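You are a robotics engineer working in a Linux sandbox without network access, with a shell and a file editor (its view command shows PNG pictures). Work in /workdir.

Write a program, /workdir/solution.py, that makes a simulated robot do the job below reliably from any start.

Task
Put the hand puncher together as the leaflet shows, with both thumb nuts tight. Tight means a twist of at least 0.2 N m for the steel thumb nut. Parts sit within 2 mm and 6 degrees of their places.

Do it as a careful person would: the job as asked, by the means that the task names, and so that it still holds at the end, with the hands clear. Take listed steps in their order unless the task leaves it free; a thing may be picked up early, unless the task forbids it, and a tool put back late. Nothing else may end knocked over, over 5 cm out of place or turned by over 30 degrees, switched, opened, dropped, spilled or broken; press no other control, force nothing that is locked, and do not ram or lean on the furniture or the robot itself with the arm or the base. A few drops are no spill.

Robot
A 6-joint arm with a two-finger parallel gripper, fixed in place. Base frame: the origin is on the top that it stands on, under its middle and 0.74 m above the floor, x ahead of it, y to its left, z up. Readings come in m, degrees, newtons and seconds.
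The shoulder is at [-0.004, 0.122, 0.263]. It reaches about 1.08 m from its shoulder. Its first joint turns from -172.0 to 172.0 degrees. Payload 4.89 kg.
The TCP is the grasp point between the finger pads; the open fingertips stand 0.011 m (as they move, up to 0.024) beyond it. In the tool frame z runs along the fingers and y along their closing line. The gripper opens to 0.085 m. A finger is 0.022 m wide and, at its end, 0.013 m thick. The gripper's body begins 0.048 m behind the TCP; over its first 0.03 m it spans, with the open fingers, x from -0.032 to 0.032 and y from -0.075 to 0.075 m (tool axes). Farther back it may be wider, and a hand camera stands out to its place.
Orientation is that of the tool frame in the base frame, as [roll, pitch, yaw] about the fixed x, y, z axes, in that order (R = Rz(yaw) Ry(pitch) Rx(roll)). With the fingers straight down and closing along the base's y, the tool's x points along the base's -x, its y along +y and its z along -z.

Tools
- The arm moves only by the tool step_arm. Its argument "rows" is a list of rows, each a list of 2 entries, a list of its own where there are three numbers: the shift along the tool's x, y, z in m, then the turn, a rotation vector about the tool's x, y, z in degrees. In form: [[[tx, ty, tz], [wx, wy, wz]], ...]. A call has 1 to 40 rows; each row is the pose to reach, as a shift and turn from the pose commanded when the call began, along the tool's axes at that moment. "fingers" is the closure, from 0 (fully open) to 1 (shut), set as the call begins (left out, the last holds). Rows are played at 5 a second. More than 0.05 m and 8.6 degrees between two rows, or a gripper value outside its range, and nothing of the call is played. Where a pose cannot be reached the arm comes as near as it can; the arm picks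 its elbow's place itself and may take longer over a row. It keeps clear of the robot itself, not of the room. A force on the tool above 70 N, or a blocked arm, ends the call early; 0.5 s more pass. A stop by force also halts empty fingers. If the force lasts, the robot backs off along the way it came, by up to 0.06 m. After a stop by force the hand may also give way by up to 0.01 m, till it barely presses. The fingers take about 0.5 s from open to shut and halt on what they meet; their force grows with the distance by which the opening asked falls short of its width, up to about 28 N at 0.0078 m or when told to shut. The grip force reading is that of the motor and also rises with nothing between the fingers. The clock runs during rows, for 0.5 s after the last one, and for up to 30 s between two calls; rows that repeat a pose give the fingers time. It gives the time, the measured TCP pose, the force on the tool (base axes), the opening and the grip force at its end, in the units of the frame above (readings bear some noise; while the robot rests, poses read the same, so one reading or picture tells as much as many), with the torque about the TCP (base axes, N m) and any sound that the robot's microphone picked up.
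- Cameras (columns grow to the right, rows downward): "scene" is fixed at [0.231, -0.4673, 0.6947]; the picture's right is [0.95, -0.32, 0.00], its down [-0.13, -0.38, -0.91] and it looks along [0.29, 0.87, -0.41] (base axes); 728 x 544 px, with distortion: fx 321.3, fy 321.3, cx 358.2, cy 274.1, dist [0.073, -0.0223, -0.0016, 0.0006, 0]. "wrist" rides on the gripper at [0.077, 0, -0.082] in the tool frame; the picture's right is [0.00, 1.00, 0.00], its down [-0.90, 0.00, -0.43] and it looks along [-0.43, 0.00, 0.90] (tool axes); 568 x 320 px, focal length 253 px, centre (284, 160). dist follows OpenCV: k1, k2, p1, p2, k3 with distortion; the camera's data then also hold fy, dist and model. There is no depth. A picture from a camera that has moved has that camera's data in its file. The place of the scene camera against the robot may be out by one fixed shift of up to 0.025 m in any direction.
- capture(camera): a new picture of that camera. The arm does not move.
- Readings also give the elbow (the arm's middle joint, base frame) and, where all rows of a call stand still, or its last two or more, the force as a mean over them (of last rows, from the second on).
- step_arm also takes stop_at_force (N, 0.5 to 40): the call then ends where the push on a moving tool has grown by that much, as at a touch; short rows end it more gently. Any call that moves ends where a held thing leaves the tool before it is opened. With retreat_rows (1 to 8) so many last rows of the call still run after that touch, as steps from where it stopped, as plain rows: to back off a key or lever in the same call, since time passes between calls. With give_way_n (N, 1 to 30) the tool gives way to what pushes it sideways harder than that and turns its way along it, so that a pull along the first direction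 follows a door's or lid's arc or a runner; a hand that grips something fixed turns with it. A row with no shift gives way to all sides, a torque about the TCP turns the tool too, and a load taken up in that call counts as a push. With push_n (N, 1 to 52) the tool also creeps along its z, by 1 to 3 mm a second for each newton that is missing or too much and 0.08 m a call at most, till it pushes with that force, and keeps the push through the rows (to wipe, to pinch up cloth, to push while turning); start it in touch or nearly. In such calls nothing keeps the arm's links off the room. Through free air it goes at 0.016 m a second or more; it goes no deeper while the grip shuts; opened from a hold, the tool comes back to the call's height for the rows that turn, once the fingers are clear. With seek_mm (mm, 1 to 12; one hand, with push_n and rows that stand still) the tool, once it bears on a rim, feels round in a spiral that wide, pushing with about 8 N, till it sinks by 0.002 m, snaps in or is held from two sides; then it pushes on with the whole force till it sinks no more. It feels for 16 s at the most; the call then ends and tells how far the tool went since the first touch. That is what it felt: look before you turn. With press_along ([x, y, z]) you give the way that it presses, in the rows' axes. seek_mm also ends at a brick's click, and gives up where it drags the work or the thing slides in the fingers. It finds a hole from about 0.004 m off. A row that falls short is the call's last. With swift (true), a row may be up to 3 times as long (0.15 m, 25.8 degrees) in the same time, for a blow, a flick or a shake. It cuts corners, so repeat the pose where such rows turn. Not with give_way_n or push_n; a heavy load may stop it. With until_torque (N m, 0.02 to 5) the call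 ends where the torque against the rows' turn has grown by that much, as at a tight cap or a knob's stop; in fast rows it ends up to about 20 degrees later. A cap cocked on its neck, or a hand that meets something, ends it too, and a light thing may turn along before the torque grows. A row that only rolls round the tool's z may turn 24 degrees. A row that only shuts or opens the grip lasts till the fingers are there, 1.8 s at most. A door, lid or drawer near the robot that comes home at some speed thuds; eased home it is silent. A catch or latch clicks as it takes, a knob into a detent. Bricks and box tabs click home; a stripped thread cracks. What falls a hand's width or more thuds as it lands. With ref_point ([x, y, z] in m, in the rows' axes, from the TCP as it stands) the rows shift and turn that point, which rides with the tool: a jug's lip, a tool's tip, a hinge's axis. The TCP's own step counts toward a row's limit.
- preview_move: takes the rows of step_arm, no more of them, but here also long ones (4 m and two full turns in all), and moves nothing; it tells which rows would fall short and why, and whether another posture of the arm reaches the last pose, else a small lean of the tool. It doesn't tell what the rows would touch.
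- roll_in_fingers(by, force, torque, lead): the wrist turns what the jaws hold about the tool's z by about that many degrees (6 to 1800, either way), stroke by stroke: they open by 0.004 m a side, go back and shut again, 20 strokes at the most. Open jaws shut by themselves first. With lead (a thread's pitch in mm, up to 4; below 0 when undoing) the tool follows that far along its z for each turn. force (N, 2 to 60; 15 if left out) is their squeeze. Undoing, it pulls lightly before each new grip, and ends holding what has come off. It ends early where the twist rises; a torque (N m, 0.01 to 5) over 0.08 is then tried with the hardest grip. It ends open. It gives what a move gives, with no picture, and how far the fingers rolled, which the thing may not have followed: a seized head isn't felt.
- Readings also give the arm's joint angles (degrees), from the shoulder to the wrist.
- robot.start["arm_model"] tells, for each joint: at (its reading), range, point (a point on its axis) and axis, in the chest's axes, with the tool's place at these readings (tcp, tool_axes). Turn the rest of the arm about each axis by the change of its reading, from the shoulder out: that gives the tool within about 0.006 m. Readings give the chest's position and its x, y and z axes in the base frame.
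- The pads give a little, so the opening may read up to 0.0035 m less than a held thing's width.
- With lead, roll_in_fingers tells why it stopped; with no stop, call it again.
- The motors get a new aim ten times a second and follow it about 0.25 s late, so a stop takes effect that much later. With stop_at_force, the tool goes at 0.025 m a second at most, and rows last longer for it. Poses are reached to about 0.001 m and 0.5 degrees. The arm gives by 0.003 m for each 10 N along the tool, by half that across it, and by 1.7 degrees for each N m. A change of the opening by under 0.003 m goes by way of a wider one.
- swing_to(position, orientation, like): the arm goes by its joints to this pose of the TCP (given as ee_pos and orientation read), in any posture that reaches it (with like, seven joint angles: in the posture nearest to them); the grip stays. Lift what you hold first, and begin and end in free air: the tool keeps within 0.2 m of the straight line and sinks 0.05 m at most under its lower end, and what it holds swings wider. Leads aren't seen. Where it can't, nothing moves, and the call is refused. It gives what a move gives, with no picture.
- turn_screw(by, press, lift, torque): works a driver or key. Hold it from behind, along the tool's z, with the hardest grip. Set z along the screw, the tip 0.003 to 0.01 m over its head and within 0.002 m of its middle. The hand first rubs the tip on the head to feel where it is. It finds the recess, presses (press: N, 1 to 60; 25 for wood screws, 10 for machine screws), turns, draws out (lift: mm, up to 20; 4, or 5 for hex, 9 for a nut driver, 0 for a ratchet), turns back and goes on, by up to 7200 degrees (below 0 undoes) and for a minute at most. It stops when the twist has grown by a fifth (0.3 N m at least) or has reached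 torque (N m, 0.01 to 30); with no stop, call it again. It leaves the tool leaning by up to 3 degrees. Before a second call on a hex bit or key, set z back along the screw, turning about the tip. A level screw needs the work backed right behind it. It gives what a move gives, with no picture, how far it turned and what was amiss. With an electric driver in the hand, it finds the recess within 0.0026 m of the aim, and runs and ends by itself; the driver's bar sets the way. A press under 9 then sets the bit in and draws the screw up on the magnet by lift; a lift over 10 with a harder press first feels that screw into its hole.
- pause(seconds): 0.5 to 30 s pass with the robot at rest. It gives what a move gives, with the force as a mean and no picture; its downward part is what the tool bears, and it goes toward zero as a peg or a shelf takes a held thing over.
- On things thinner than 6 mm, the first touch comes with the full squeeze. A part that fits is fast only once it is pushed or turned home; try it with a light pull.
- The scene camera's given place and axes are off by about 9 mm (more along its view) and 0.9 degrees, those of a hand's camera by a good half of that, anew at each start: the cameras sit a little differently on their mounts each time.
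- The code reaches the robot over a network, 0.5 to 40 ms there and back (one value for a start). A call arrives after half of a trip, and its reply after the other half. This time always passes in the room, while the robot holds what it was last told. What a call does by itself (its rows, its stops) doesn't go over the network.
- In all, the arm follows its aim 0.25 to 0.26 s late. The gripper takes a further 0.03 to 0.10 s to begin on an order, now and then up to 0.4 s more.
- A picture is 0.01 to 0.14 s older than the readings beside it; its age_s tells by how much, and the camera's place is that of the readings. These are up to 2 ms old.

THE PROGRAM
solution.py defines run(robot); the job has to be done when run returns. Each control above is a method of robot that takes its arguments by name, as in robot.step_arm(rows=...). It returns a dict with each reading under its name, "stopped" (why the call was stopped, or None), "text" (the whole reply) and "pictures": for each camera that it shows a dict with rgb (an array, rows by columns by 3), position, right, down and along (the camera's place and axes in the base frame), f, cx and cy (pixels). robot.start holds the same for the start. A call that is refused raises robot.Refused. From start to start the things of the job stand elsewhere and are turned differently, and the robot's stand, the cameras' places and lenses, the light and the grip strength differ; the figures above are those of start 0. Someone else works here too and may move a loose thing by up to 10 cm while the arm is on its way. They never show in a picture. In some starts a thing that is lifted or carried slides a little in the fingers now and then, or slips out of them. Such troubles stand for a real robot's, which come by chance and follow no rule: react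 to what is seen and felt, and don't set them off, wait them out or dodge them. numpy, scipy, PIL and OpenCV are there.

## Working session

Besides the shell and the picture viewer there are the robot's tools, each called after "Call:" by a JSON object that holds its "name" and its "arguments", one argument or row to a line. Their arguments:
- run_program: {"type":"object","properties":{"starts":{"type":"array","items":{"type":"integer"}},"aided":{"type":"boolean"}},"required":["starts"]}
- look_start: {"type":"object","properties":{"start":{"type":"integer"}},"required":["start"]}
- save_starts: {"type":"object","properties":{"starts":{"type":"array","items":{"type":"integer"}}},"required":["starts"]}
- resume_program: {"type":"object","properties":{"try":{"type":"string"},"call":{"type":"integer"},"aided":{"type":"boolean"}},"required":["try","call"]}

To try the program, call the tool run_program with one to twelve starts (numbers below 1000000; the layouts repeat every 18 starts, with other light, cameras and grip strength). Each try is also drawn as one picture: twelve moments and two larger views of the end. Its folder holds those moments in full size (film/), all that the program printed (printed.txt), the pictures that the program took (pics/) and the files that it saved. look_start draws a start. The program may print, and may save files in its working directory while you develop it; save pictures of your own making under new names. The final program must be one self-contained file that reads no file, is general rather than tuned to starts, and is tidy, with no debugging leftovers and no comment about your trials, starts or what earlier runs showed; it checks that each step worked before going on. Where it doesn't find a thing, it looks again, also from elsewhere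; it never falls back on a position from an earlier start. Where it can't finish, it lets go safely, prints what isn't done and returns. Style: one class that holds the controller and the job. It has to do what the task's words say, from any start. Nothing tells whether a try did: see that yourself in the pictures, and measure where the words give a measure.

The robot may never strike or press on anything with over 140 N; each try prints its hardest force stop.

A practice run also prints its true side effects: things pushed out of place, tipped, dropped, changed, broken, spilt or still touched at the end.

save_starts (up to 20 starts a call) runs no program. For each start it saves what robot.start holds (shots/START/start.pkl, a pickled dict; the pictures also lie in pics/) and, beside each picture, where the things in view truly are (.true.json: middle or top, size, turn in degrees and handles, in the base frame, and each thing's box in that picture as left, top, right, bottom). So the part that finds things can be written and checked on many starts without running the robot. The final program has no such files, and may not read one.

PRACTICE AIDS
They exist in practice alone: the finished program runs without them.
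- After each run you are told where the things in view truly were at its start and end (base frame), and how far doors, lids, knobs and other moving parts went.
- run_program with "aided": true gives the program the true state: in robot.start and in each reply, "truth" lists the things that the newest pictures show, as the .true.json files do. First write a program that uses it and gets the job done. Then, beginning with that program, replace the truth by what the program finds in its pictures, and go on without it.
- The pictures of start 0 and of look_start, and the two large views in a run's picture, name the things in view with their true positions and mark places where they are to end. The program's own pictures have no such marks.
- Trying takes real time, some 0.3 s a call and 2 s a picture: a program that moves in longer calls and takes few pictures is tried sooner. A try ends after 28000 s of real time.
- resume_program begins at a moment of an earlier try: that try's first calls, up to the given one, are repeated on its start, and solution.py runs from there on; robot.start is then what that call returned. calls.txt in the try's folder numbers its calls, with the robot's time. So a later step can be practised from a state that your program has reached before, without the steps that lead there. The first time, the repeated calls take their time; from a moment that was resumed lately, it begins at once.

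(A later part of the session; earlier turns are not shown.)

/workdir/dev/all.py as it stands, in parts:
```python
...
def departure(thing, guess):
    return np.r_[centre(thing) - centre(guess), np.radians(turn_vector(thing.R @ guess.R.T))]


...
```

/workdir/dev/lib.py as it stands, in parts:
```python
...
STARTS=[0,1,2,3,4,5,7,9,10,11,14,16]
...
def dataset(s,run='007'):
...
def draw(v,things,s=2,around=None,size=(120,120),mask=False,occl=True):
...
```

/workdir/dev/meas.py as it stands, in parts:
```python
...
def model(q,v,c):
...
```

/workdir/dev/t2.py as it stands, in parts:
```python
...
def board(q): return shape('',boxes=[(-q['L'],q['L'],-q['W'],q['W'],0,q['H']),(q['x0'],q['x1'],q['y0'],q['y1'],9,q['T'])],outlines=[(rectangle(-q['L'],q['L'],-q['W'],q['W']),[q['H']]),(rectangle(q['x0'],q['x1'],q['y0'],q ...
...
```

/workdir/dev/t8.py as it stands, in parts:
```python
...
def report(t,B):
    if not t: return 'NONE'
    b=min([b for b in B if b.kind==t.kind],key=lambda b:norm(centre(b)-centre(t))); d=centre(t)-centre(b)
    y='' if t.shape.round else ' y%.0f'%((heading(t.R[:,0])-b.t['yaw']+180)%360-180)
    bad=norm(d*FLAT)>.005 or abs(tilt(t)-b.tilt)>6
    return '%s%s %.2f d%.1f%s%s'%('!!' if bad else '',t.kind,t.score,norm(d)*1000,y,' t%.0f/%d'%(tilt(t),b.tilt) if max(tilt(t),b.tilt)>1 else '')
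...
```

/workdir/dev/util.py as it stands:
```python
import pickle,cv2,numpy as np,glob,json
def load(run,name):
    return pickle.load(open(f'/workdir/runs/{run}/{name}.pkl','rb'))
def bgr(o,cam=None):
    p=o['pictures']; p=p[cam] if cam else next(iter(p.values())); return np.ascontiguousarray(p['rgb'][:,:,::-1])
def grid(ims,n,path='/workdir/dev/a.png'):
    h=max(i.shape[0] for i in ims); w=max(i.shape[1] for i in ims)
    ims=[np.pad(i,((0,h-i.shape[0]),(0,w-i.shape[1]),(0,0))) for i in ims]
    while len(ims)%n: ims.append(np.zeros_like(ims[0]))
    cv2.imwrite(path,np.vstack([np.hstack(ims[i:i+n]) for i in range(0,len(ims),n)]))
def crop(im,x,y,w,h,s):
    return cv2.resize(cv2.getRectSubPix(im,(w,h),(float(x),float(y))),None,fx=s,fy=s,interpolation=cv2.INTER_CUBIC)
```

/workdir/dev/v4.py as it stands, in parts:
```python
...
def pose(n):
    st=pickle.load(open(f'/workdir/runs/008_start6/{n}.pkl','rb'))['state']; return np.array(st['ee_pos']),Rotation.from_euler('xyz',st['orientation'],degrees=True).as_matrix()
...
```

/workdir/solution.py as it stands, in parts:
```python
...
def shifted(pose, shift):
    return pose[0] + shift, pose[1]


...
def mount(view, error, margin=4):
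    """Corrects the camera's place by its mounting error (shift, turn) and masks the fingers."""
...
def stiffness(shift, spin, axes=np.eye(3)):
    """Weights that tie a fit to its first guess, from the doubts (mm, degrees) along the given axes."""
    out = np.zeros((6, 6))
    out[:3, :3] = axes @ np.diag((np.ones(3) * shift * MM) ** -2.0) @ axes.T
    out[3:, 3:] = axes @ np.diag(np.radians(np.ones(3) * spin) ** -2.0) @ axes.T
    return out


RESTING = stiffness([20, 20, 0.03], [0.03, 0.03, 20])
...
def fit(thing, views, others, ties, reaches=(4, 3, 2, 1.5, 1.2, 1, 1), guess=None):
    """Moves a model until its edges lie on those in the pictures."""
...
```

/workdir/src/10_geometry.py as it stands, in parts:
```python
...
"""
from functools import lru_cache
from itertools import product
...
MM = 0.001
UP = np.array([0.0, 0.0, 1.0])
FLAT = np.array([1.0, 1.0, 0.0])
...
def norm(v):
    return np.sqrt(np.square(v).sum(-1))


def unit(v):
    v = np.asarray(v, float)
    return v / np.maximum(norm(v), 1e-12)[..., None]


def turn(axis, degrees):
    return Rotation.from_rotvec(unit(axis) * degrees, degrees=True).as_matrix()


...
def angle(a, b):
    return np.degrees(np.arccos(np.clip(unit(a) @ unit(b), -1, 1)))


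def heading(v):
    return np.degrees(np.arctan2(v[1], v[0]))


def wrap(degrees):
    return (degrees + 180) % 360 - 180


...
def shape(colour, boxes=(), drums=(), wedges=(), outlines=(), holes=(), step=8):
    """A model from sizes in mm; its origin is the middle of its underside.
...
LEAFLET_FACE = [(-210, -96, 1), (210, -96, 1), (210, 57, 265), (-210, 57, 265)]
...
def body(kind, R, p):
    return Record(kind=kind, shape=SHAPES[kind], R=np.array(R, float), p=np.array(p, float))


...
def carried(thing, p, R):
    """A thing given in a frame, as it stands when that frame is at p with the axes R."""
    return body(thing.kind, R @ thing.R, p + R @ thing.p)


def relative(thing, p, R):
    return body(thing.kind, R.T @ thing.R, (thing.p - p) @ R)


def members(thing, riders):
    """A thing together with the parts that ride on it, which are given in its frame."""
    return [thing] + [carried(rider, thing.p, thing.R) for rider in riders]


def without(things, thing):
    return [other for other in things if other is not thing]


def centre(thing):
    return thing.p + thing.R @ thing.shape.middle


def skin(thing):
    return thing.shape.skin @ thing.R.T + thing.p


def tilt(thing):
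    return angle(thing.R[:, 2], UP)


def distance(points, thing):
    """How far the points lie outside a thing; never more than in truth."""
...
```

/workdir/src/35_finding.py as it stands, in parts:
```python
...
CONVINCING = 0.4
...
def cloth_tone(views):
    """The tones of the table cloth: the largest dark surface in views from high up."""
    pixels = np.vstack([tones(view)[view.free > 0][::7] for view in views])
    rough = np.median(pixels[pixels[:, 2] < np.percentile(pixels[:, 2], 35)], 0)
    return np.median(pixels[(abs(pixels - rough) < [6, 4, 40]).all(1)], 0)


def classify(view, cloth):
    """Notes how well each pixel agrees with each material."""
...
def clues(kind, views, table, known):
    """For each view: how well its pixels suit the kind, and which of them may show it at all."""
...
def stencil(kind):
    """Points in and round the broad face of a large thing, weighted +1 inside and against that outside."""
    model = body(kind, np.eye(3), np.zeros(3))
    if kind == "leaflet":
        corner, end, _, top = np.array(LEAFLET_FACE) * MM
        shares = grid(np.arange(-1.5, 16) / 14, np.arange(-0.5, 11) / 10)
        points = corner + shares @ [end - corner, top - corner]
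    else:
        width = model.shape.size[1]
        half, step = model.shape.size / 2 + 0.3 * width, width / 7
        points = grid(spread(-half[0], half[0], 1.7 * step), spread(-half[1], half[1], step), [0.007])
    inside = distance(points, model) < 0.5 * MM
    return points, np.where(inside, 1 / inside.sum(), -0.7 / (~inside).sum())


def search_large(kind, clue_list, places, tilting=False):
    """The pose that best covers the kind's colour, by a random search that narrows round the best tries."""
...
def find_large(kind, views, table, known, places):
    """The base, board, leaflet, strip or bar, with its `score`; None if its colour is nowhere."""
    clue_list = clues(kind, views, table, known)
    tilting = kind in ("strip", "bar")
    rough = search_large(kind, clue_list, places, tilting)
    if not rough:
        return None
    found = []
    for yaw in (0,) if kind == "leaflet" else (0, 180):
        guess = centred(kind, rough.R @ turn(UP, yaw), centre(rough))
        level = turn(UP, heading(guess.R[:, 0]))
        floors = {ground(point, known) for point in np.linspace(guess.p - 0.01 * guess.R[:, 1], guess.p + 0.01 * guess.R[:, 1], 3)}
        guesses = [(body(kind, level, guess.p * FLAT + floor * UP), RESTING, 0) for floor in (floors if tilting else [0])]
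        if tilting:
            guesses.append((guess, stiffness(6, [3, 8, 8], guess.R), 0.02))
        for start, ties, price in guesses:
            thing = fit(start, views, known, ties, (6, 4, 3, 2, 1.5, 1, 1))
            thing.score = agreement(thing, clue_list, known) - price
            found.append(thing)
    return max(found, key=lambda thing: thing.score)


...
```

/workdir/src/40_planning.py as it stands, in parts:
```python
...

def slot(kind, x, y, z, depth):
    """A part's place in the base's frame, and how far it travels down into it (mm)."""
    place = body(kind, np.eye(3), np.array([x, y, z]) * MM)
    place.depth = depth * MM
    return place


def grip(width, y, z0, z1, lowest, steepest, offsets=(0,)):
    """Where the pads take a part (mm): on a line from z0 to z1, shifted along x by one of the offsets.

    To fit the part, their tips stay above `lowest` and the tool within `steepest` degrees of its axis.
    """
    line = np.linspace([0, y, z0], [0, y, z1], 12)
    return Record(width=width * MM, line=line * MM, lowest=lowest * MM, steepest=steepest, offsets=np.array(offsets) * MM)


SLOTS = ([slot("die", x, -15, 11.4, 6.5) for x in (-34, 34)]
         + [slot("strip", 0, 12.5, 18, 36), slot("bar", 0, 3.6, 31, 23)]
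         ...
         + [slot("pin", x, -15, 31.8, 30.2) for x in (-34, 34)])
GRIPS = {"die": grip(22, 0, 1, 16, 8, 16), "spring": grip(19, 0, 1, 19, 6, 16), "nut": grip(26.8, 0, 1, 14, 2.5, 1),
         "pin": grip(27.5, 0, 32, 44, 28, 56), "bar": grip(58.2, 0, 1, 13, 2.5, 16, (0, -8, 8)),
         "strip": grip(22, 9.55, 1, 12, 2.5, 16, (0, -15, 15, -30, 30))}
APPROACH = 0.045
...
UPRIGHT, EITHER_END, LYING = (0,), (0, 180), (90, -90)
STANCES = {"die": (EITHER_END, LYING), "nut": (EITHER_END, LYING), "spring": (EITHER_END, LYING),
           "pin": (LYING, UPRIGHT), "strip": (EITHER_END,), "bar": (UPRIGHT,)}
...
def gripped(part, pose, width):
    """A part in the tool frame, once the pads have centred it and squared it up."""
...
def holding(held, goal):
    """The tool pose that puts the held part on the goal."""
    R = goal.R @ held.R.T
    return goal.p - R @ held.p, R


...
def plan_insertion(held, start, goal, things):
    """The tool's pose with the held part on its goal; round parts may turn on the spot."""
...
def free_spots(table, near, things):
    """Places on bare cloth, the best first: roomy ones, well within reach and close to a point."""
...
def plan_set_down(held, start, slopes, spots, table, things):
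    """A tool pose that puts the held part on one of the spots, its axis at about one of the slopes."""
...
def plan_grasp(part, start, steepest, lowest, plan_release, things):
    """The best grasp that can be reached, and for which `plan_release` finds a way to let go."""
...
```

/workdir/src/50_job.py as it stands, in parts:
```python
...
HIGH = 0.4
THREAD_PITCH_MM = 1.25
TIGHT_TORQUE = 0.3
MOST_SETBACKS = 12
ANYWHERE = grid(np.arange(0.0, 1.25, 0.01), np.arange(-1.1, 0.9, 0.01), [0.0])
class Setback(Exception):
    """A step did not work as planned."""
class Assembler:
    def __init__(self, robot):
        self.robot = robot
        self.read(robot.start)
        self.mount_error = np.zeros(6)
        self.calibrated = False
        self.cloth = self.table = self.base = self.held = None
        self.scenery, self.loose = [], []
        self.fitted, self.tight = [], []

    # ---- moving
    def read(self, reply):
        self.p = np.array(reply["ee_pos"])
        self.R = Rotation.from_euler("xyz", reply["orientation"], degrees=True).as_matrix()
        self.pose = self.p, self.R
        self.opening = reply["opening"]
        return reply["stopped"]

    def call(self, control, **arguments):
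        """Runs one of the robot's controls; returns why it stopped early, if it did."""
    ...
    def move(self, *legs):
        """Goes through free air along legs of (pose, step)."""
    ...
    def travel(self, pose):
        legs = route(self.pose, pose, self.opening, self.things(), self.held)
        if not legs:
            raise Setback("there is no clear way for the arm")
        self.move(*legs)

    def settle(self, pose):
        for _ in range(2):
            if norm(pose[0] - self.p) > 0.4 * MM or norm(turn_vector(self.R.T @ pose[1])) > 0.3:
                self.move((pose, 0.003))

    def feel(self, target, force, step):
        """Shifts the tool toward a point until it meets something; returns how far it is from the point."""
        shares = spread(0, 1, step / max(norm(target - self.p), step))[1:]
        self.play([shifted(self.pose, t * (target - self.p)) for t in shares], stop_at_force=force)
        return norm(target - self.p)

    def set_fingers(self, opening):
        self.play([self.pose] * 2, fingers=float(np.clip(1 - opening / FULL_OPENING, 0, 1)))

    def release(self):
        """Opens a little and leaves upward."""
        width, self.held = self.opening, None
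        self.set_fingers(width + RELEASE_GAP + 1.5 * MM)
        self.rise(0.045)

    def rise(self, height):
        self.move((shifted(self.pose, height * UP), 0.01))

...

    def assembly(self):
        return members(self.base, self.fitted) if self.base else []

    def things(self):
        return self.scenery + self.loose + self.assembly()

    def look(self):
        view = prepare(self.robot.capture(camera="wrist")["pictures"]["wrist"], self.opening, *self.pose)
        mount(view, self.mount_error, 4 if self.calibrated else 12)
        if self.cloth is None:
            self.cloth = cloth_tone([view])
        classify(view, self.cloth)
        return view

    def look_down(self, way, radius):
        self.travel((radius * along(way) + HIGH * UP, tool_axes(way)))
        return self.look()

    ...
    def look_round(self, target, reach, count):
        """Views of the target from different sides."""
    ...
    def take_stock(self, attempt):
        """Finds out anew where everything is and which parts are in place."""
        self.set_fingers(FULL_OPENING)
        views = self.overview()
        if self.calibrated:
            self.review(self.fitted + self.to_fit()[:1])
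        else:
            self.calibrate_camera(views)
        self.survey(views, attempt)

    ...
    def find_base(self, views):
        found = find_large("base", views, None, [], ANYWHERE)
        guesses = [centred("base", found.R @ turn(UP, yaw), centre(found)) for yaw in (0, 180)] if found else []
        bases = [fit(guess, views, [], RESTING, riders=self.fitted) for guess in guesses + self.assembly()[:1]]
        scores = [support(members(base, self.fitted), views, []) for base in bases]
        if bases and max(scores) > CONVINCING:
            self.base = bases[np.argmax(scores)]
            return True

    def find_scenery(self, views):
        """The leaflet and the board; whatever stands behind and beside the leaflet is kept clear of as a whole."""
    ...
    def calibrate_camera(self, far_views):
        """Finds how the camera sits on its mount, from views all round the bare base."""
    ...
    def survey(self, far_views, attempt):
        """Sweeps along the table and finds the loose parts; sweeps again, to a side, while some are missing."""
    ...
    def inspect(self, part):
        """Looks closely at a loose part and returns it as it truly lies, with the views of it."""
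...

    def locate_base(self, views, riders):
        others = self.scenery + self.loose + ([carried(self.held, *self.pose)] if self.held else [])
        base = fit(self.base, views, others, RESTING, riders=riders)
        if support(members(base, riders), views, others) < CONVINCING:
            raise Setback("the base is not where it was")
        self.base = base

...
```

```bash
cd /workdir; python3 - <<'E'
def sub(path, old, new):
    s=open(path).read(); assert s.count(old)==1,(path,old,s.count(old)); open(path,'w').write(s.replace(old,new))
p='src/40_planning.py'
s=open(p).read()
i=s.index('def slot('); j=s.index('def grip(')
s=s[:i]+'''def empty_slots():
    """The parts' places in the base's frame in the leaflet's order, with how far each part travels down into its place."""
    slots = []
    for kind, xs, y, z, depth in (("die", (-34, 34), -15, 11.4, 6.5), ("strip", (0,), 12.5, 18, 36), ("bar", (0,), 3.6, 31, 23),
                                  ("nut", (-78, 78), 22, 45, 9), ("spring", (-34, 34), -15, 42, 3),
                                  ("pin", (-34, 34), -15, 31.8, 30.2)):
        for x in xs:
            slot = body(kind, np.eye(3), np.array([x, y, z]) * MM)
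            slot.depth, slot.filled, slot.tight = depth * MM, False, False
            slots.append(slot)
    return slots


def covers(upper, lower):
    return ((lower.kind, upper.kind) in (("die", "bar"), ("strip", "bar"), ("spring", "pin"))
            and abs(upper.p[0] - lower.p[0]) < 0.05)


'''+s[j:]
i=s.index('SLOTS = ('); j=s.index('GRIPS = {')
s=s[:i]+s[j:]
open(p,'w').write(s)
sub('src/10_geometry.py',"from functools","from collections import Counter\nfrom functools")
p='src/50_job.py'
s=open(p).read()
s=s.replace("        self.fitted, self.tight = [], []\n","        self.slots = empty_slots()\n")
s=s.replace("self.fitted)","self.fitted())").replace("self.review(self.fitted + self.to_fit()[:1])","self.review((self.to_fit() or self.slots[::-1])[0])")
s=s.replace('''    def assembly(self):''','''    def fitted(self):
        return [slot for slot in self.slots if slot.filled]

    def to_fit(self):
        return [slot for slot in self.slots if not slot.filled]

    def in_place(self, slot):
        return carried(slot, self.base.p, self.base.R)

    def assembly(self):''')
i=s.index('    def locate_base(')
s=s[:i]+'''    def locate_base(self, views, riders, in_front):
        others = self.scenery + self.loose + [in_front]
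        base = fit(self.base, views, others, RESTING, riders=riders)
        if support(members(base, riders), views, others) < CONVINCING:
            raise Setback("the base is not where it was")
        self.base = base

    def seated(self, slot, views):
        """The part as it sits in its place, or None; a nut may sit anywhere on its stud."""
        planned = self.in_place(slot)
        others = self.scenery + members(self.base, without(self.fitted(), slot))
        play = 0.008 if slot.kind == "nut" else 0
        guesses = [body(slot.kind, planned.R, planned.p + rise * UP) for rise in np.linspace(0, play, 5 if play else 1)]
        part = max((fit(guess, views, others, stiffness(2, 2), (3, 2, 1.5, 1, 1)) for guess in guesses),
                   key=lambda part: support([part], views, others))
        part.score = support([part], views, others)
        part.rise = part.p[2] - planned.p[2]
        if (part.score > CONVINCING and norm((part.p - planned.p) * FLAT) < 2 * MM and -2 * MM < part.rise < play + 2 * MM
                and tilt(part) < 6):
            return part

    def review(self, latest):
        """Checks from two sides whether the latest part is in its place, and returns it if so."""
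        earlier = without(self.fitted(), latest)
        latest.filled = True
        views = self.look_round(centre(self.in_place(latest)), 0.17, 2)
        self.locate_base(views, earlier, self.in_place(latest))
        part = self.seated(latest, views)
        latest.filled = bool(part)
        return part

    # ---- handling parts

    def way_down(self, slopes, things):
        """A planner that puts a held part on bare cloth between the base and the board."""
        spots = free_spots(self.table, self.base.p + 0.2 * unit(self.scenery[1].p - self.base.p), things)
        return lambda held, start: plan_set_down(held, start, slopes, spots, self.table, things)

    def choose_grasp(self, part, slot):
        """A grasp that serves to fit the part; failing that, one to put it down more handily."""
        others, spec = without(self.things(), part), GRIPS[part.kind]
        if slot and (part.kind == "pin" or tilt(part) < 1):
            goal = self.in_place(slot)
            grasp = plan_grasp(part, self.pose, spec.steepest, spec.lowest,
                               lambda held, start: plan_insertion(held, start, goal, others), others)
            if grasp:
                return grasp, True
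        for slopes in STANCES[part.kind]:
            grasp = plan_grasp(part, self.pose, 180, -1 if slopes == LYING else 2.5 * MM, self.way_down(slopes, others), others)
            if grasp:
                return grasp, False
        return None, False

    def pick(self, part, grasp):
        others = without(self.things(), part)
        self.set_fingers(grasp.opening)
        before = shifted(grasp.pose, -APPROACH * grasp.R[:, 2])
        self.travel(before)
        self.settle(before)
        if self.feel(grasp.pose[0], 6, 0.004) > 0.004:
            raise Setback(f"something is in the way to the {part.kind}")
        view = self.look()
        ties = stiffness([2, 2, 0.1], [0.1, 0.1, 2]) if tilt(part) % 179 < 1 else stiffness(1, 2)
        seen = fit(grasp.part, [view] + part.views, others, ties, (3, 2, 1.5, 1, 1))
        if support([seen], [view], others) < 0.3:
            raise Setback(f"the {part.kind} is not between the fingers")
        self.set_fingers(0)
        if abs(self.opening - grasp.width) > 0.004:
            raise Setback(f"the fingers did not close on the {part.kind}")
        self.held = gripped(seen, self.pose, grasp.width)
        self.loose = without(self.loose, part)
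        self.held.first_seen = self.see_held(self.look())

    def see_held(self, view):
        """The held part in the tool frame, as a view shows it."""
        part = fit(carried(self.held, *self.pose), [view], [], stiffness([2, 0.2, 2], [0.3, 3, 0.3], self.R), (5, 4, 3, 2, 1.5, 1, 1))
        return relative(part, *self.pose)

    def set_down(self):
        """Puts the held part on bare cloth and returns it as it should lie."""
        for slopes in STANCES[self.held.kind]:
            place = self.way_down(slopes, self.things())(self.held, self.pose)
            if place:
                break
        else:
            raise Setback(f"there is no room to put the {self.held.kind} down")
        self.travel(shifted(place.pose, 0.03 * UP))
        if self.feel(place.pose[0] - 0.004 * UP, 3, 0.002) > 0.015:
            raise Setback(f"something lies where the {self.held.kind} was to be put down")
        part = carried(self.held, *self.pose)
        self.loose.append(part)
        self.release()
        return part

    def insert(self, slot):
        """Carries the held part to its place and lowers it in; tells whether it went all the way."""
        for _ in range(3):
            plan = plan_insertion(self.held, self.pose, self.in_place(slot), self.things())
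            if not plan:
                return False
            above = shifted(plan.pose, (slot.depth + 0.005) * UP)
            self.travel(shifted(plan.pose, max(slot.depth + 0.008, 0.064 - slot.p[2]) * UP))
            if self.feel(above[0], 5, 0.004) > 0.004:
                raise Setback(f"something is in the way of the {slot.kind}")
            view = self.look()
            slide = departure(self.see_held(view), self.held.first_seen)
            if norm(slide[:3]) > 1.5 * MM or np.degrees(norm(slide[3:])) > 5:
                self.rise(0.02)
                return False
            self.locate_base([view], self.fitted(), carried(self.held, *self.pose))
            goal = self.in_place(slot)
            if self.held.shape.round:
                goal.R = plan.pose[1] @ self.held.R
            if self.lower_into(slot, holding(self.held, goal)):
                return True
            self.feel(above[0], 15, 0.003)
        return False

    def lower_into(self, slot, end):
        """Feels down to the end pose, and round for the opening where the part comes to bear too early."""
        self.settle(shifted(end, (slot.depth + 0.003) * UP))
        for attempt in range(4):
            self.feel(np.r_[(self.p if attempt else end[0])[:2], end[0][2] - 0.003], 4, MM)
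            short = self.p[2] - end[0][2]
            if slot.kind == "nut":
                return short < slot.depth + 1.5 * MM
            if short < 1.3 * MM:
                return True
            if attempt < 3:
                self.play([self.pose] * 2, push_n=6, seek_mm=3, press_along=(-UP @ self.R).tolist())
        return False

    def screw_down(self):
        """Turns the nut between the jaws until the twist is high enough; tells whether it got there."""
        self.held = None
        for _ in range(5):
            stopped = self.call("roll_in_fingers", by=1800, force=15, torque=TIGHT_TORQUE, lead=THREAD_PITCH_MM)
            if stopped:
                return "torque asked for" in stopped
        return False

    def install(self, slot):
        """Brings a part to its place, by way of the cloth if it cannot be fitted as it lies."""
        parts = sorted((part for part in self.loose if part.kind == slot.kind), key=lambda part: norm(part.p))
        if not parts:
            raise Setback(f"no loose {slot.kind} was found")
        part = parts[0]
        for _ in range(6):
            part = self.inspect(part)
            grasp, direct = self.choose_grasp(part, slot)
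            if not grasp:
                raise Setback(f"the {slot.kind} cannot be grasped as it lies")
            self.pick(part, grasp)
            if direct and self.insert(slot):
                slot.filled = True
                if slot.kind == "nut":
                    self.screw_down()
                    self.rise(0.045)
                else:
                    self.release()
                if not self.review(slot):
                    raise Setback(f"the {slot.kind} does not sit in its place")
                return
            part = self.set_down()
        raise Setback(f"the {slot.kind} does not go into its place")

    def tighten(self, slot):
        """Tries the twist of a nut on its stud once more, and checks that it has come down on the bar."""
        nut = self.review(slot)
        if not nut:
            raise Setback("a nut is not on its stud")
        nut = body("nut", np.eye(3), self.in_place(slot).p + max(nut.rise, 0) * UP)
        others = self.scenery + self.loose + members(self.base, without(self.fitted(), slot))
        grasp = plan_grasp(nut, self.pose, 1, GRIPS["nut"].lowest, lambda held, start: Record(cost=0), others)
        if not grasp:
            raise Setback("a nut cannot be reached")
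        self.set_fingers(grasp.opening)
        self.travel(shifted(grasp.pose, 0.025 * UP))
        if self.feel(grasp.pose[0], 6, 0.003) > 0.004:
            raise Setback("something is in the way to a nut")
        self.settle(grasp.pose)
        twisted = self.screw_down()
        self.rise(0.045)
        nut = self.review(slot)
        slot.tight = bool(twisted and nut and nut.rise < 1.5 * MM)
        if not slot.tight:
            raise Setback("a nut did not come tight")

    # ---- the job

    def assemble(self):
        for slot in self.slots:
            if slot.kind == "spring":
                for nut in self.slots:
                    if nut.kind == "nut" and not nut.tight:
                        self.tighten(nut)
            if not slot.filled:
                self.install(slot)

    def let_go(self):
        """Leaves the hand empty, open and above the parts."""
        try:
            if self.held:
                self.set_down()
        except Setback as setback:
            print(f"Setback: {setback}.")
        if self.held:
            self.feel(self.p * FLAT, 3, 0.003)
        if self.held or self.p[2] < 0.12:
            self.release()

    def run(self):
        for attempt in range(MOST_SETBACKS):
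            try:
                if attempt:
                    self.let_go()
                else:
                    self.move((shifted(self.pose, (HIGH - self.p[2]) * UP), 0.04))
                self.take_stock(attempt)
                self.assemble()
                break
            except Setback as setback:
                print(f"Setback: {setback}.")
        try:
            self.let_go()
            self.look_down(heading(self.p), 0.5)
        except Setback as setback:
            print(f"The hand could not withdraw: {setback}.")
        left = [f"fit a {slot.kind}" for slot in self.to_fit()]
        left += ["tighten a nut" for slot in self.slots if slot.kind == "nut" and not slot.tight]
        print("Not done: " + ", ".join(left) + "." if left else "The hand puncher is assembled and both nuts are tight.")


def run(robot):
    Assembler(robot).run()
'''
open(p,'w').write(s)
E
cat > dev/tap.py <<'E'


# ================================================================ development wrapper
import pickle, time, traceback, builtins
np.set_printoptions(precision=2, suppress=True, linewidth=200)
NAMES={'hand punch base':'base','stop strip':'strip','guide bar':'bar','punch die':'die','rubber spring':'spring','punch pin':'pin','steel thumb nut':'nut','punch parts board':'board','leaflet':'leaflet'}
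LOG=open('log.txt','w')
class Tap:
    def __init__(s,r): s.r=r; s.start=r.start; s.Refused=r.Refused; s.n=0; s.state=r.start; s.truth=[]; s.T=[]
    def __getattr__(s,name):
        def f(**kw):
            o=getattr(s.r,name)(**kw); s.n+=1
            if name=='capture':
                pickle.dump(dict(o,state={k:v for k,v in s.state.items() if k!='pictures'}),open('v%03d.pkl'%s.n,'wb'))
                s.truth=[t for t in o.get('truth',[]) if t['name'] in NAMES]
                s.T=[t for t in s.T if not any(u['name']==t['name'] and norm(np.array(u['centre'])-t['centre'])<.015 for u in s.truth)]+s.truth
            elif 'ee_pos' in o:
                s.state=o
                if name!='step_arm' or 'push_n' in kw or (o['stopped'] and 'stop_at_force' not in kw):
                    log('   ',name,'seek' if 'push_n' in kw else '',str(o['stopped'])[:70],o.get('fingers rolled',''),np.array(o['ft_force']))
                snd=[l for l in o['text'].split('\n') if 'sound' in l or 'heard' in l or 'microph' in l]
                if snd: log('    SOUND',snd)
            return o
        return f
def log(*x): builtins.print('#%d %.0fs'%(TAP.n,TAP.state['time_s']),*x,file=LOG,flush=True)
def print(*x): log('PRINT',*x); builtins.print(*x)
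def versus(t,fresh=False):
    if t is None: return 'None'
    c=[u for u in (TAP.truth if fresh else TAP.T) if NAMES[u['name']]==t.kind]; s='%s%s t%.0f'%(t.kind,' %.2f'%t.score if hasattr(t,'score') else '',tilt(t))
    if not c: return s+' at %s'%(centre(t)*1000)
    u=min(c,key=lambda u:norm(np.array(u['centre'])-centre(t))); d=(centre(t)-u['centre'])*1000
    return '%s%s/%d d[%.1f %.1f %.1f]%s'%('!!' if norm(d)>5 or abs(tilt(t)-u['tilt'])>6 else '',s,u['tilt'],*d,'' if t.shape.round else ' y%.1f'%wrap(heading(t.R[:,0])-u['yaw']))
def hook(name,after):
    old=getattr(Assembler,name)
    def new(self,*a,**k):
        t=time.process_time(); r=old(self,*a,**k)
        try: log(name,after(self,r,*a,**k),'cpu%.0f'%(time.process_time()-t))
        except Exception: log(name,traceback.format_exc())
        return r
    setattr(Assembler,name,new)
_support=support; LAST=[]
def support(g,v,o):
    r=_support(g,v,o); LAST[:]=[r,g]; return r
def snapshot(s,name):
    pickle.dump({k:([Record(**{a:b for a,b in vars(t).items() if a not in('views','shape','first_seen')}) for t in v] if isinstance(v,list) else v) for k,v in vars(s).items() if k not in('robot','held')},open('%s%03d.pkl'%(name,TAP.n),'wb')); return ''
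hook('overview',lambda s,r:', '.join(versus(t) for t in [s.base]+s.scenery[:2]))
hook('calibrate_camera',lambda s,r,v:'%s %s %s'%(s.mount_error[:3]*1000,np.degrees(s.mount_error[3:]),versus(s.base)))
hook('survey',lambda s,r,*a:snapshot(s,'state')+', '.join(versus(t) for t in s.scenery[:2]+s.loose))
hook('inspect',lambda s,r,p:versus(r)+' r%.2f'%norm(r.p))
hook('choose_grasp',lambda s,r,*a:r[0] and 'direct %s lean %.0f slant %.0f open %.0f cost %.2f'%(r[1],angle(r[0].R[:,2],-UP),angle(r[0].R[:,2],-r[0].part.R[:,2]),r[0].opening*1000,r[0].cost))
hook('pick',lambda s,r,p,g:'support %.2f open %.1f %s arm %s'%(LAST[0],s.opening*1000,versus(carried(s.held,*s.pose),True),(s.p-g.pose[0])*1000))
hook('see_held',lambda s,r,v:'%s %s model: %s open %.1f'%(departure(r,s.held)[:3]*1000,np.degrees(departure(r,s.held)[3:]),versus(carried(s.held,*s.pose),True),s.opening*1000))
hook('locate_base',lambda s,r,*a:'support %.2f %s'%(LAST[0],versus(s.base)))
hook('seated',lambda s,r,sl,v:'%s | support %.2f %s off %s'%(r and 'ok',LAST[0],versus(LAST[1][0]),(LAST[1][0].p-s.in_place(sl).p)*1000))
hook('lower_into',lambda s,r,sl,e:'%s %s'%(r,(s.p-e[0])*1000))
hook('set_down',lambda s,r:'at %s tilt %.0f low %.1f'%(r.p*1000,tilt(r),skin(r)[:,2].min()*1000))
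def run(robot):
    global TAP
    TAP=Tap(robot)
    try: Assembler(TAP).run()
    except Exception: log(traceback.format_exc()); raise
E
cat > dev/build.sh <<'E'
#!/bin/sh
cd /workdir
if [ "$1" = dev ]; then cat src/*.py dev/tap.py > solution.py; else cat src/*.py > solution.py; fi
python3 -m py_compile solution.py && wc -l solution.py
E
chmod +x dev/build.sh; dev/build.sh dev
cd dev; cat > t11.py <<'E'
from lib import *
from t8 import report
import time
class Fake:
    Refused=KeyError
    start=dict(ee_pos=[.6,0,.15],orientation=[180,0,180],opening=.085,stopped=None)
for s in [int(a) for a in sys.argv[1:]] or STARTS:
    V,B=dataset(s); a=Assembler(Fake()); over=[V[n] for n in ('o0','o1','o2')]; a.cloth=cloth_tone(over[:2]); t0=time.time()
    for v in V.values(): classify(v,a.cloth)
    a.find_base(over[:1]); a.find_scenery(over)
    q=[V['b%d'%k] for k in range(4)]; a.look_at=lambda *x,**k:[q.pop(0)] if q else []
    a.calibrate_camera(over)
    for v in V.values(): mount(v,a.mount_error)
    q+=[V['s%d'%k] for k in range(6)]; a.survey(over,0)
    print(s,', '.join(report(t,B) for t in a.scenery[:2]+a.loose),'%.0fs'%(time.time()-t0),flush=True)
    out=[]
    for sl in a.slots:
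        parts=sorted((p for p in a.loose if p.kind==sl.kind),key=lambda p:norm(p.p)); t0=time.time(); o=sl.kind+':'
        if not parts: out.append(o+'MISSING'); continue
        part=parts[0]
        for k in range(4):
            g,d=a.choose_grasp(part,sl)
            if not g: o+='NONE'; break
            o+='%s%.0f/%.0f'%('D' if d else 'S',angle(g.R[:,2],-UP),angle(g.R[:,2],-g.part.R[:,2])); a.loose=without(a.loose,part)
            if d: break
            held=gripped(g.part,g.pose,g.width)
            for slopes in STANCES[sl.kind]:
                pl=a.way_down(slopes,a.things())(held,g.pose)
                if pl: break
            part=carried(held,*pl.pose); o+='>t%.0f '%tilt(part)
            if tilt(part)<30 or tilt(part)>150: part=body(part.kind,turn(UP,heading(part.R[:,0])),centre(part)*FLAT)
            a.loose.append(part)
        a.loose=without(a.loose,part); sl.filled=True; out.append(o+'(%.0fs)'%(time.time()-t0))
    print('    ',' '.join(out),flush=True)
E
(python3 t11.py 0 1 2 3 4 5 > o1.txt 2>&1 &  python3 t11.py 7 9 10 11 14 16 > o2.txt 2>&1; wait); cat o1.txt o2.txt
```

```text
1542 solution.py
Traceback (most recent call last):
  File "/workdir/dev/t11.py", line 12, in <module>
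    a.calibrate_camera(over)
    ~~~~~~~~~~~~~~~~~~^^^^^^
  File "/workdir/dev/all.py", line 1194, in calibrate_camera
    views += self.look_at(self.base.p + 0.018 * UP, reach, facing=heading(self.base.p) + way)
                          ^^^^^^^^^^^
AttributeError: 'NoneType' object has no attribute 'p'
7 leaflet 0.82 d4.0 y-0, !!board 0.52 d11.7 y-2, strip 0.90 d1.2 y-0, bar 0.85 d0.6 y-0, spring 0.85 d0.9, spring 0.79 d0.8, pin 0.76 d1.5, nut 0.73 d1.7, pin 0.73 d1.4, nut 0.72 d1.4, die 0.71 d0.7, !!die 0.71 d4.0 t6/34 24s
     die:S6/0>t0 D0/0(2s) die:NONE(3s) strip:D10/10(0s) bar:D0/0(0s) nut:D0/0(1s) nut:D0/0(1s) spring:D0/0(1s) spring:D0/0(1s) pin:D0/0(2s) pin:D0/0(1s)
9 leaflet 0.75 d4.7 y0, !!board 0.51 d22.8 y-178, strip 0.90 d0.7 y0, bar 0.76 d1.1 y0 t11/12, spring 0.85 d0.6, spring 0.80 d0.9 t4/0, pin 0.73 d1.1, die 0.71 d1.0 t90/90, nut 0.70 d2.3, die 0.69 d1.4, !!nut 0.69 d3.3 t23/0, pin 0.53 d3.7 28s
     die:S35/35>t0 D0/0(3s) die:NONE(2s) strip:D0/0(0s) bar:S12/5>t0 D0/0(1s) nut:S20/20>t0 D0/0(8s) nut:S23/0>t0 D0/0(6s) spring:D0/0(2s) spring:S4/0>t0 D0/0(26s) pin:D0/0(1s) pin:D10/10(3s)
Traceback (most recent call last):
  File "/workdir/dev/t11.py", line 12, in <module>
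    a.calibrate_camera(over)
    ~~~~~~~~~~~~~~~~~~^^^^^^
  File "/workdir/dev/all.py", line 1194, in calibrate_camera
    views += self.look_at(self.base.p + 0.018 * UP, reach, facing=heading(self.base.p) + way)
                          ^^^^^^^^^^^
AttributeError: 'NoneType' object has no attribute 'p'
```

```bash
cd /workdir; python3 - <<'E'
def sub(path, old, new):
    s=open(path).read(); assert s.count(old)==1,(path,old,s.count(old)); open(path,'w').write(s.replace(old,new))
sub('src/50_job.py',"if bases and max(scores) > CONVINCING:","if bases and max(scores) > CONVINCING or found and found.score > 0.3:")
sub('src/35_finding.py',"thing = fit(start, views, known, ties, (6, 4, 3, 2, 1.5, 1, 1))","thing = fit(start, views, known, ties, (12, 9, 6, 4, 3, 2, 1.5, 1, 1)[2 * tilting:])")
E
cd dev; cat > t12.py <<'E'
from lib import *
from t8 import report
E=pickle.load(open('cal.pkl','rb'))
ims=[]
for s in STARTS:
    V,B=dataset(s); over=[V[n] for n in ('o0','o1','o2')]; ref=cloth_tone(over[:2]); sw=[V['s%d'%k] for k in range(6)]
    for v in V.values(): mount(v,E[s]); classify(v,ref)
    L=find_large('leaflet',over+sw,None,[],ANYWHERE)
    r=search_large('board',clues('board',over+sw,None,[L]),ANYWHERE); r.score=0
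    t=find_large('board',over+sw,None,[L],ANYWHERE); print(s,report(r,B),report(t,B))
    if s in (7,9,10): ims+=[draw(v,[t],1) for v in sw[:3]]
tile(ims,3)
E
python3 t12.py
```

```text
0 !!board 0.00 d25.5 y-175 board 0.67 d1.0 y-180
1 !!board 0.00 d18.9 y-0 board 0.75 d0.6 y0
2 !!board 0.00 d34.8 y-2 !!board 0.55 d17.1 y180
3 !!board 0.00 d10.8 y5 board 0.77 d0.6 y-0
4 !!board 0.00 d31.3 y1 board 0.69 d2.0 y-180
5 board 0.00 d1.6 y-179 board 0.82 d0.9 y0
7 !!board 0.00 d17.6 y179 board 0.81 d0.6 y-0
9 !!board 0.00 d27.4 y4 board 0.66 d3.5 y-178
10 !!board 0.00 d28.6 y178 board 0.63 d4.3 y-180
11 !!board 0.00 d35.8 y-1 !!board 0.61 d6.0 y180
14 !!board 0.00 d32.4 y178 !!board 0.61 d6.0 y180
16 !!board 0.00 d26.6 y4 board 0.66 d1.0 y180
```

View /workdir/dev/a.png

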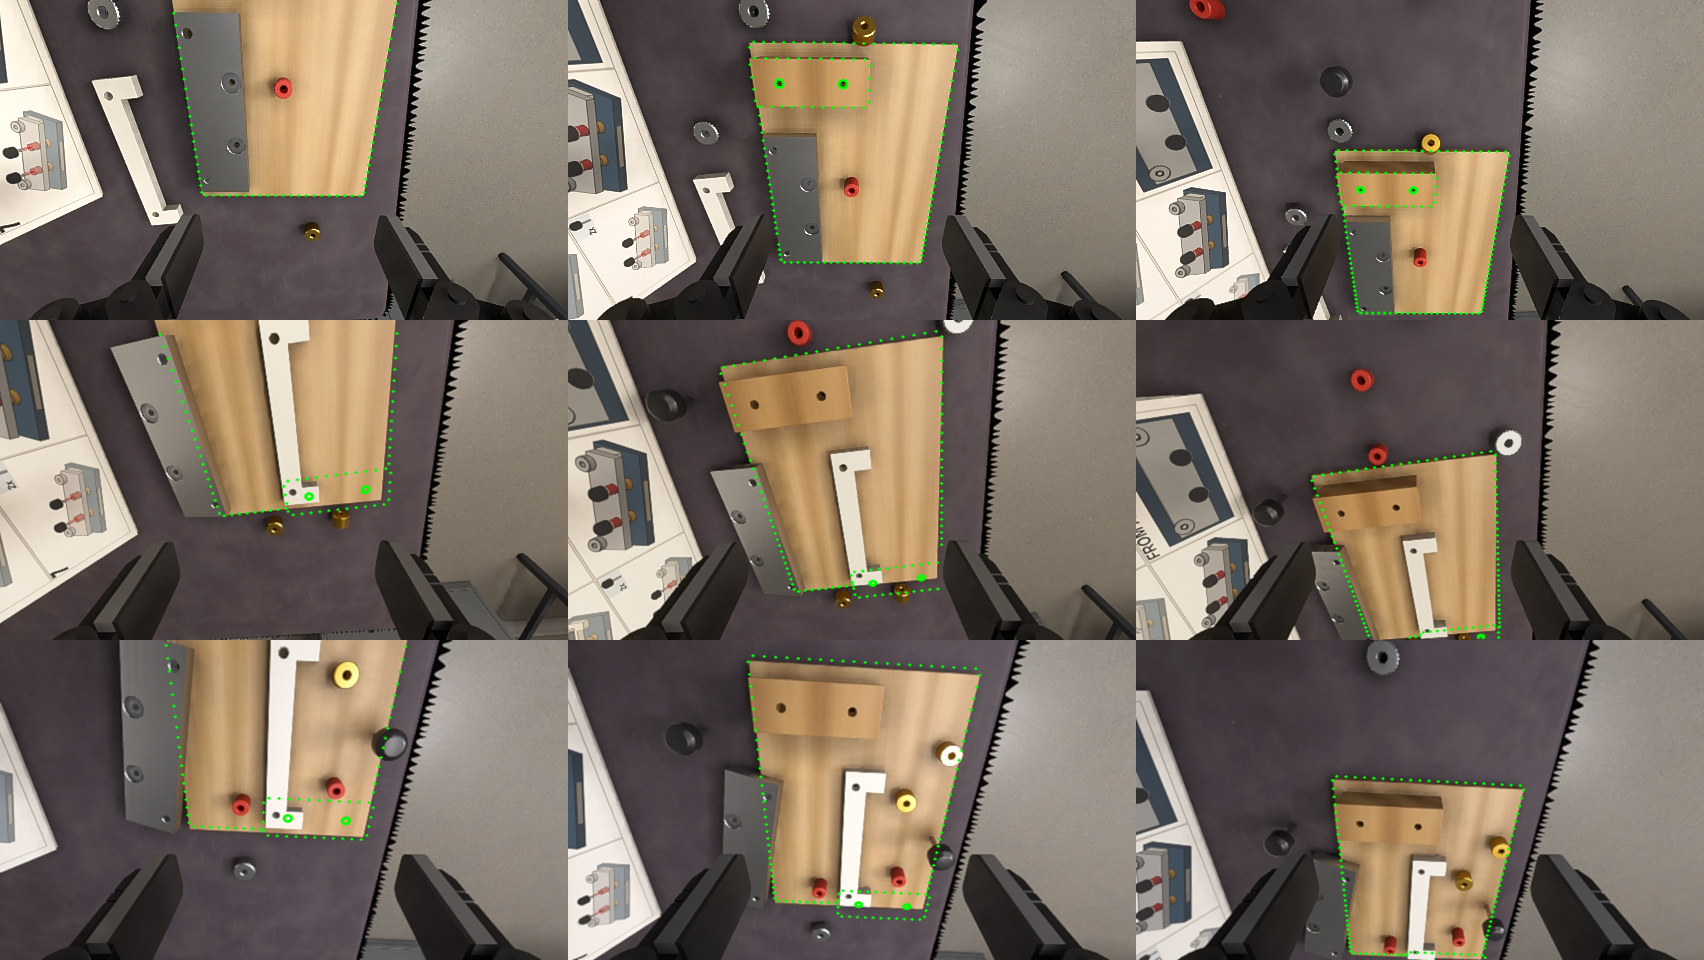

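```bash
cd /workdir; python3 - <<'E'
def sub(path, old, new):
    s=open(path).read(); assert s.count(old)==1,(path,old,s.count(old)); open(path,'w').write(s.replace(old,new))
f='src/35_finding.py'
s=open(f).read(); i=s.index('    if kind == "leaflet":\n        corner'); j=s.index('    inside = distance(points, model)')
s=s[:i]+'''    count = np.arange(233)
    shares = np.column_stack([(count + 0.5) / 233, (count * 144 + 0.5) % 233 / 233])
    if kind == "leaflet":
        corner, end, _, top = np.array(LEAFLET_FACE) * MM
        points = corner + (shares * 1.2 - 0.1) @ [end - corner, top - corner]
    else:
        span = model.shape.size[:2] + 2 * min(0.3 * model.shape.size[1], 0.03)
        points = np.column_stack([(shares - 0.5) * span, np.full(233, 0.007)])
'''+s[j:]
open(f,'w').write(s)
E
cd dev; python3 t12.py
```

```text
0 board 0.00 d3.9 y3 board 0.78 d0.6 y0
1 board 0.00 d2.4 y2 board 0.75 d0.6 y0
2 board 0.00 d3.9 y2 board 0.81 d1.2 y-0
3 board 0.00 d3.3 y3 board 0.77 d0.6 y-0
4 board 0.00 d2.4 y-178 board 0.80 d1.5 y0
5 board 0.00 d3.6 y1 board 0.82 d0.9 y0
7 board 0.00 d3.0 y-179 board 0.81 d0.6 y-0
9 board 0.00 d4.0 y2 board 0.80 d0.9 y0
10 board 0.00 d3.0 y1 board 0.77 d0.6 y0
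11 board 0.00 d4.9 y2 board 0.77 d1.1 y0
14 !!board 0.00 d11.3 y9 board 0.78 d0.8 y-0
16 board 0.00 d4.3 y-179 board 0.78 d0.8 y-0
```

```bash
cd /workdir/dev; (python3 t11.py 0 1 2 3 4 5 > o1.txt 2>&1 &  sleep 2; python3 t11.py 7 9 10 11 14 16 > o2.txt 2>&1; wait); cat o1.txt o2.txt
```

```text
0 leaflet 0.78 d3.9 y0, board 0.77 d0.5 y0, strip 0.92 d0.8 y-0, bar 0.84 d0.6 y1, spring 0.89 d1.0, spring 0.87 d0.7, die 0.78 d1.3, nut 0.76 d0.7, nut 0.74 d1.1, die 0.70 d0.5, pin 0.61 d0.6, pin 0.58 d1.8 t55/55 36s
     die:D15/15(4s) die:S40/40>t0 D0/0(3s) strip:D0/0(0s) bar:D5/5(0s) nut:D0/0(1s) nut:D0/0(1s) spring:D0/0(1s) spring:D0/0(1s) pin:D45/10(1s) pin:D5/5(1s)
1 leaflet 0.84 d1.9 y0, board 0.74 d0.5 y0, strip 0.80 d0.4 y-1 t4/6, bar 0.75 d1.4 y1 t4/6, spring 0.76 d0.4, spring 0.76 d0.3, die 0.76 d1.5, nut 0.71 d2.4, nut 0.70 d0.8, !!die 0.66 d2.6 t19/0, pin 0.65 d2.2, pin 0.61 d1.4 t94/93 37s
     die:D0/0(2s) die:S19/0>t0 D0/0(6s) strip:S16/20>t0 D0/0(3s) bar:S4/0>t0 D0/0(1s) nut:D0/0(2s) nut:D0/0(3s) spring:D0/0(2s) spring:D0/0(2s) pin:D0/0(2s) pin:S24/70>t90 D40/50(4s)
2 leaflet 0.81 d3.2 y0, board 0.81 d1.0 y0, strip 0.88 d1.1 y1 t5/5, bar 0.83 d0.4 y0, spring 0.84 d0.8, spring 0.78 d0.8, die 0.76 d0.8, die 0.74 d0.9, nut 0.73 d1.0, nut 0.72 d0.8, pin 0.67 d2.8, pin 0.62 d1.1 56s
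     die:D0/0(2s) die:D15/15(2s) strip:S35/40>t0 S0/0>t0 S0/0>t0 S0/0>t0 (5s) bar:S0/0>t0 S0/0>t0 S0/0>t0 S0/0>t0 (3s) nut:D0/0(1s) nut:D0/0(1s) spring:D0/0(12s) spring:D0/0(2s) pin:D0/0(1s) pin:D25/25(1s)
3 leaflet 0.80 d4.2 y-0, board 0.76 d0.5 y0, strip 0.92 d0.7 y-0, bar 0.83 d0.4 y0, spring 0.90 d0.5, spring 0.89 d0.7, die 0.84 d0.6, pin 0.76 d0.8, nut 0.71 d0.7, die 0.70 d0.8, nut 0.70 d1.6, pin 0.65 d0.4 40s
     die:D0/0(2s) die:NONE(3s) strip:D0/0(0s) bar:D0/0(0s) nut:D0/0(1s) nut:D0/0(2s) spring:D0/0(1s) spring:D0/0(1s) pin:D0/0(2s) pin:D0/0(2s)
4 leaflet 0.83 d2.4 y-0, board 0.79 d0.9 y0, strip 0.90 d0.7 y0, bar 0.81 d0.9 y-0, spring 0.87 d0.6, spring 0.79 d1.1, die 0.79 d1.8, nut 0.74 d1.8, nut 0.73 d1.5, pin 0.70 d0.7, pin 0.66 d0.9, die 0.59 d0.6 30s
     die:D0/0(1s) die:D0/0(1s) strip:D0/0(0s) bar:D5/5(0s) nut:D0/0(1s) nut:D0/0(1s) spring:D0/0(1s) spring:S20/20>t0 D0/0(4s) pin:D0/0(2s) pin:D0/0(1s)
5 leaflet 0.86 d2.5 y0, board 0.82 d0.9 y0, strip 0.87 d0.6 y-0 t4/3, bar 0.77 d1.4 y0 t5/7, spring 0.81 d0.7, die 0.80 d1.3, spring 0.79 d0.4, die 0.76 d0.8, nut 0.76 d0.8, pin 0.73 d0.8, nut 0.71 d1.2, pin 0.63 d0.3 34s
     die:D5/5(8s) die:D5/5(3s) strip:S27/30>t0 D0/0(1s) bar:S5/0>t0 D0/0(0s) nut:D0/0(1s) nut:D0/0(1s) spring:D0/0(1s) spring:D0/0(2s) pin:D0/0(1s) pin:D0/0(1s)
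7 leaflet 0.82 d4.0 y-0, board 0.80 d0.9 y-1, strip 0.90 d1.2 y-0, bar 0.85 d0.6 y-0, spring 0.85 d0.9, spring 0.79 d0.8, pin 0.76 d1.5, nut 0.73 d1.7, pin 0.73 d1.4, nut 0.71 d1.4, die 0.71 d0.7, !!die 0.71 d4.0 t6/34 28s
     die:S6/0>t0 D0/0(2s) die:NONE(2s) strip:D10/10(0s) bar:D0/0(0s) nut:D0/0(1s) nut:D0/0(1s) spring:D0/0(1s) spring:D0/0(1s) pin:D0/0(1s) pin:D0/0(2s)
9 leaflet 0.75 d4.8 y0, board 0.78 d0.9 y0, strip 0.91 d0.8 y0, bar 0.76 d1.5 y0 t12/12, spring 0.85 d0.6, spring 0.84 d0.7, pin 0.73 d1.1, die 0.71 d1.0 t90/90, nut 0.70 d2.3, die 0.69 d1.4, nut 0.66 d1.3, pin 0.53 d3.7 30s
     die:S35/35>t0 D0/0(3s) die:NONE(3s) strip:D0/0(0s) bar:NONE(1s) nut:S20/20>t0 D0/0(9s) nut:D0/0(1s) spring:D0/0(1s) spring:D0/0(5s) pin:D0/0(1s) pin:D10/10(4s)
10 leaflet 0.80 d2.2 y-0, board 0.76 d0.8 y0, strip 0.90 d0.8 y0, bar 0.78 d0.7 y0 t6/8, die 0.81 d0.7, spring 0.76 d0.8, die 0.75 d1.0, spring 0.74 d0.6, nut 0.70 d1.1, nut 0.63 d2.9, pin 0.63 d0.7, pin 0.53 d3.8 43s
     die:D0/0(1s) die:D0/0(1s) strip:D0/0(0s) bar:S6/0>t0 D0/0(1s) nut:D0/0(2s) nut:S40/40>t0 D0/0(4s) spring:D5/5(2s) spring:D15/15(3s) pin:D0/0(2s) pin:D0/0(2s)
11 leaflet 0.80 d2.6 y-0, board 0.74 d1.4 y-0, strip 0.86 d1.1 y-0, bar 0.82 d1.3 y-0, spring 0.85 d0.1, spring 0.81 d1.1, die 0.79 d1.9 t32/34, die 0.73 d1.2, pin 0.71 d2.3, !!nut 0.68 d6.4 t48/0, pin 0.62 d3.7, nut 0.62 d2.6 37s
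     die:S12/20>t0 D0/0(4s) die:D0/0(2s) strip:S0/0>t0 S0/0>t0 S0/0>t0 S0/0>t0 (6s) bar:D0/0(0s) nut:S40/40>t0 D0/0(4s) nut:S43/5>t0 D0/0(3s) spring:D0/0(2s) spring:D0/0(2s) pin:D0/0(2s) pin:D0/0(2s)
14 leaflet 0.81 d2.9 y-0, board 0.77 d0.7 y-0, strip 0.85 d0.3 y-0 t4/4, bar 0.86 d0.7 y0, spring 0.87 d0.7, spring 0.86 d0.6, die 0.79 d0.9, !!die 0.73 d1.3 t82/90, pin 0.73 d1.2, pin 0.72 d0.8, nut 0.72 d0.6, !!nut 0.65 d2.8 t0/19 31s
     die:S23/75>t16 D0/0(3s) die:D0/0(2s) strip:S36/40>t0 D0/0(6s) bar:D0/0(0s) nut:D0/0(1s) nut:D0/0(1s) spring:D0/0(1s) spring:S35/35>t0 D0/0(4s) pin:D0/0(2s) pin:D0/0(2s)
16 !!leaflet 0.73 d5.6 y0, board 0.76 d0.6 y-0, strip 0.90 d1.0 y-0, bar 0.78 d1.0 y0, spring 0.89 d0.5, die 0.85 d0.5, spring 0.79 d0.9, nut 0.72 d2.2, !!nut 0.71 d1.2 t11/0, die 0.69 d1.0, pin 0.68 d3.5, !!pin 0.55 d30.3 t180/0 31s
     die:D15/15(3s) die:D0/0(1s) strip:S20/20>t0 D0/0(1s) bar:NONE(1s) nut:D0/0(1s) nut:S11/0>t0 D0/0(2s) spring:D0/0(1s) spring:D5/5(4s) pin:D15/15(4s) pin:S60/120>t90 D60/30(11s)
```

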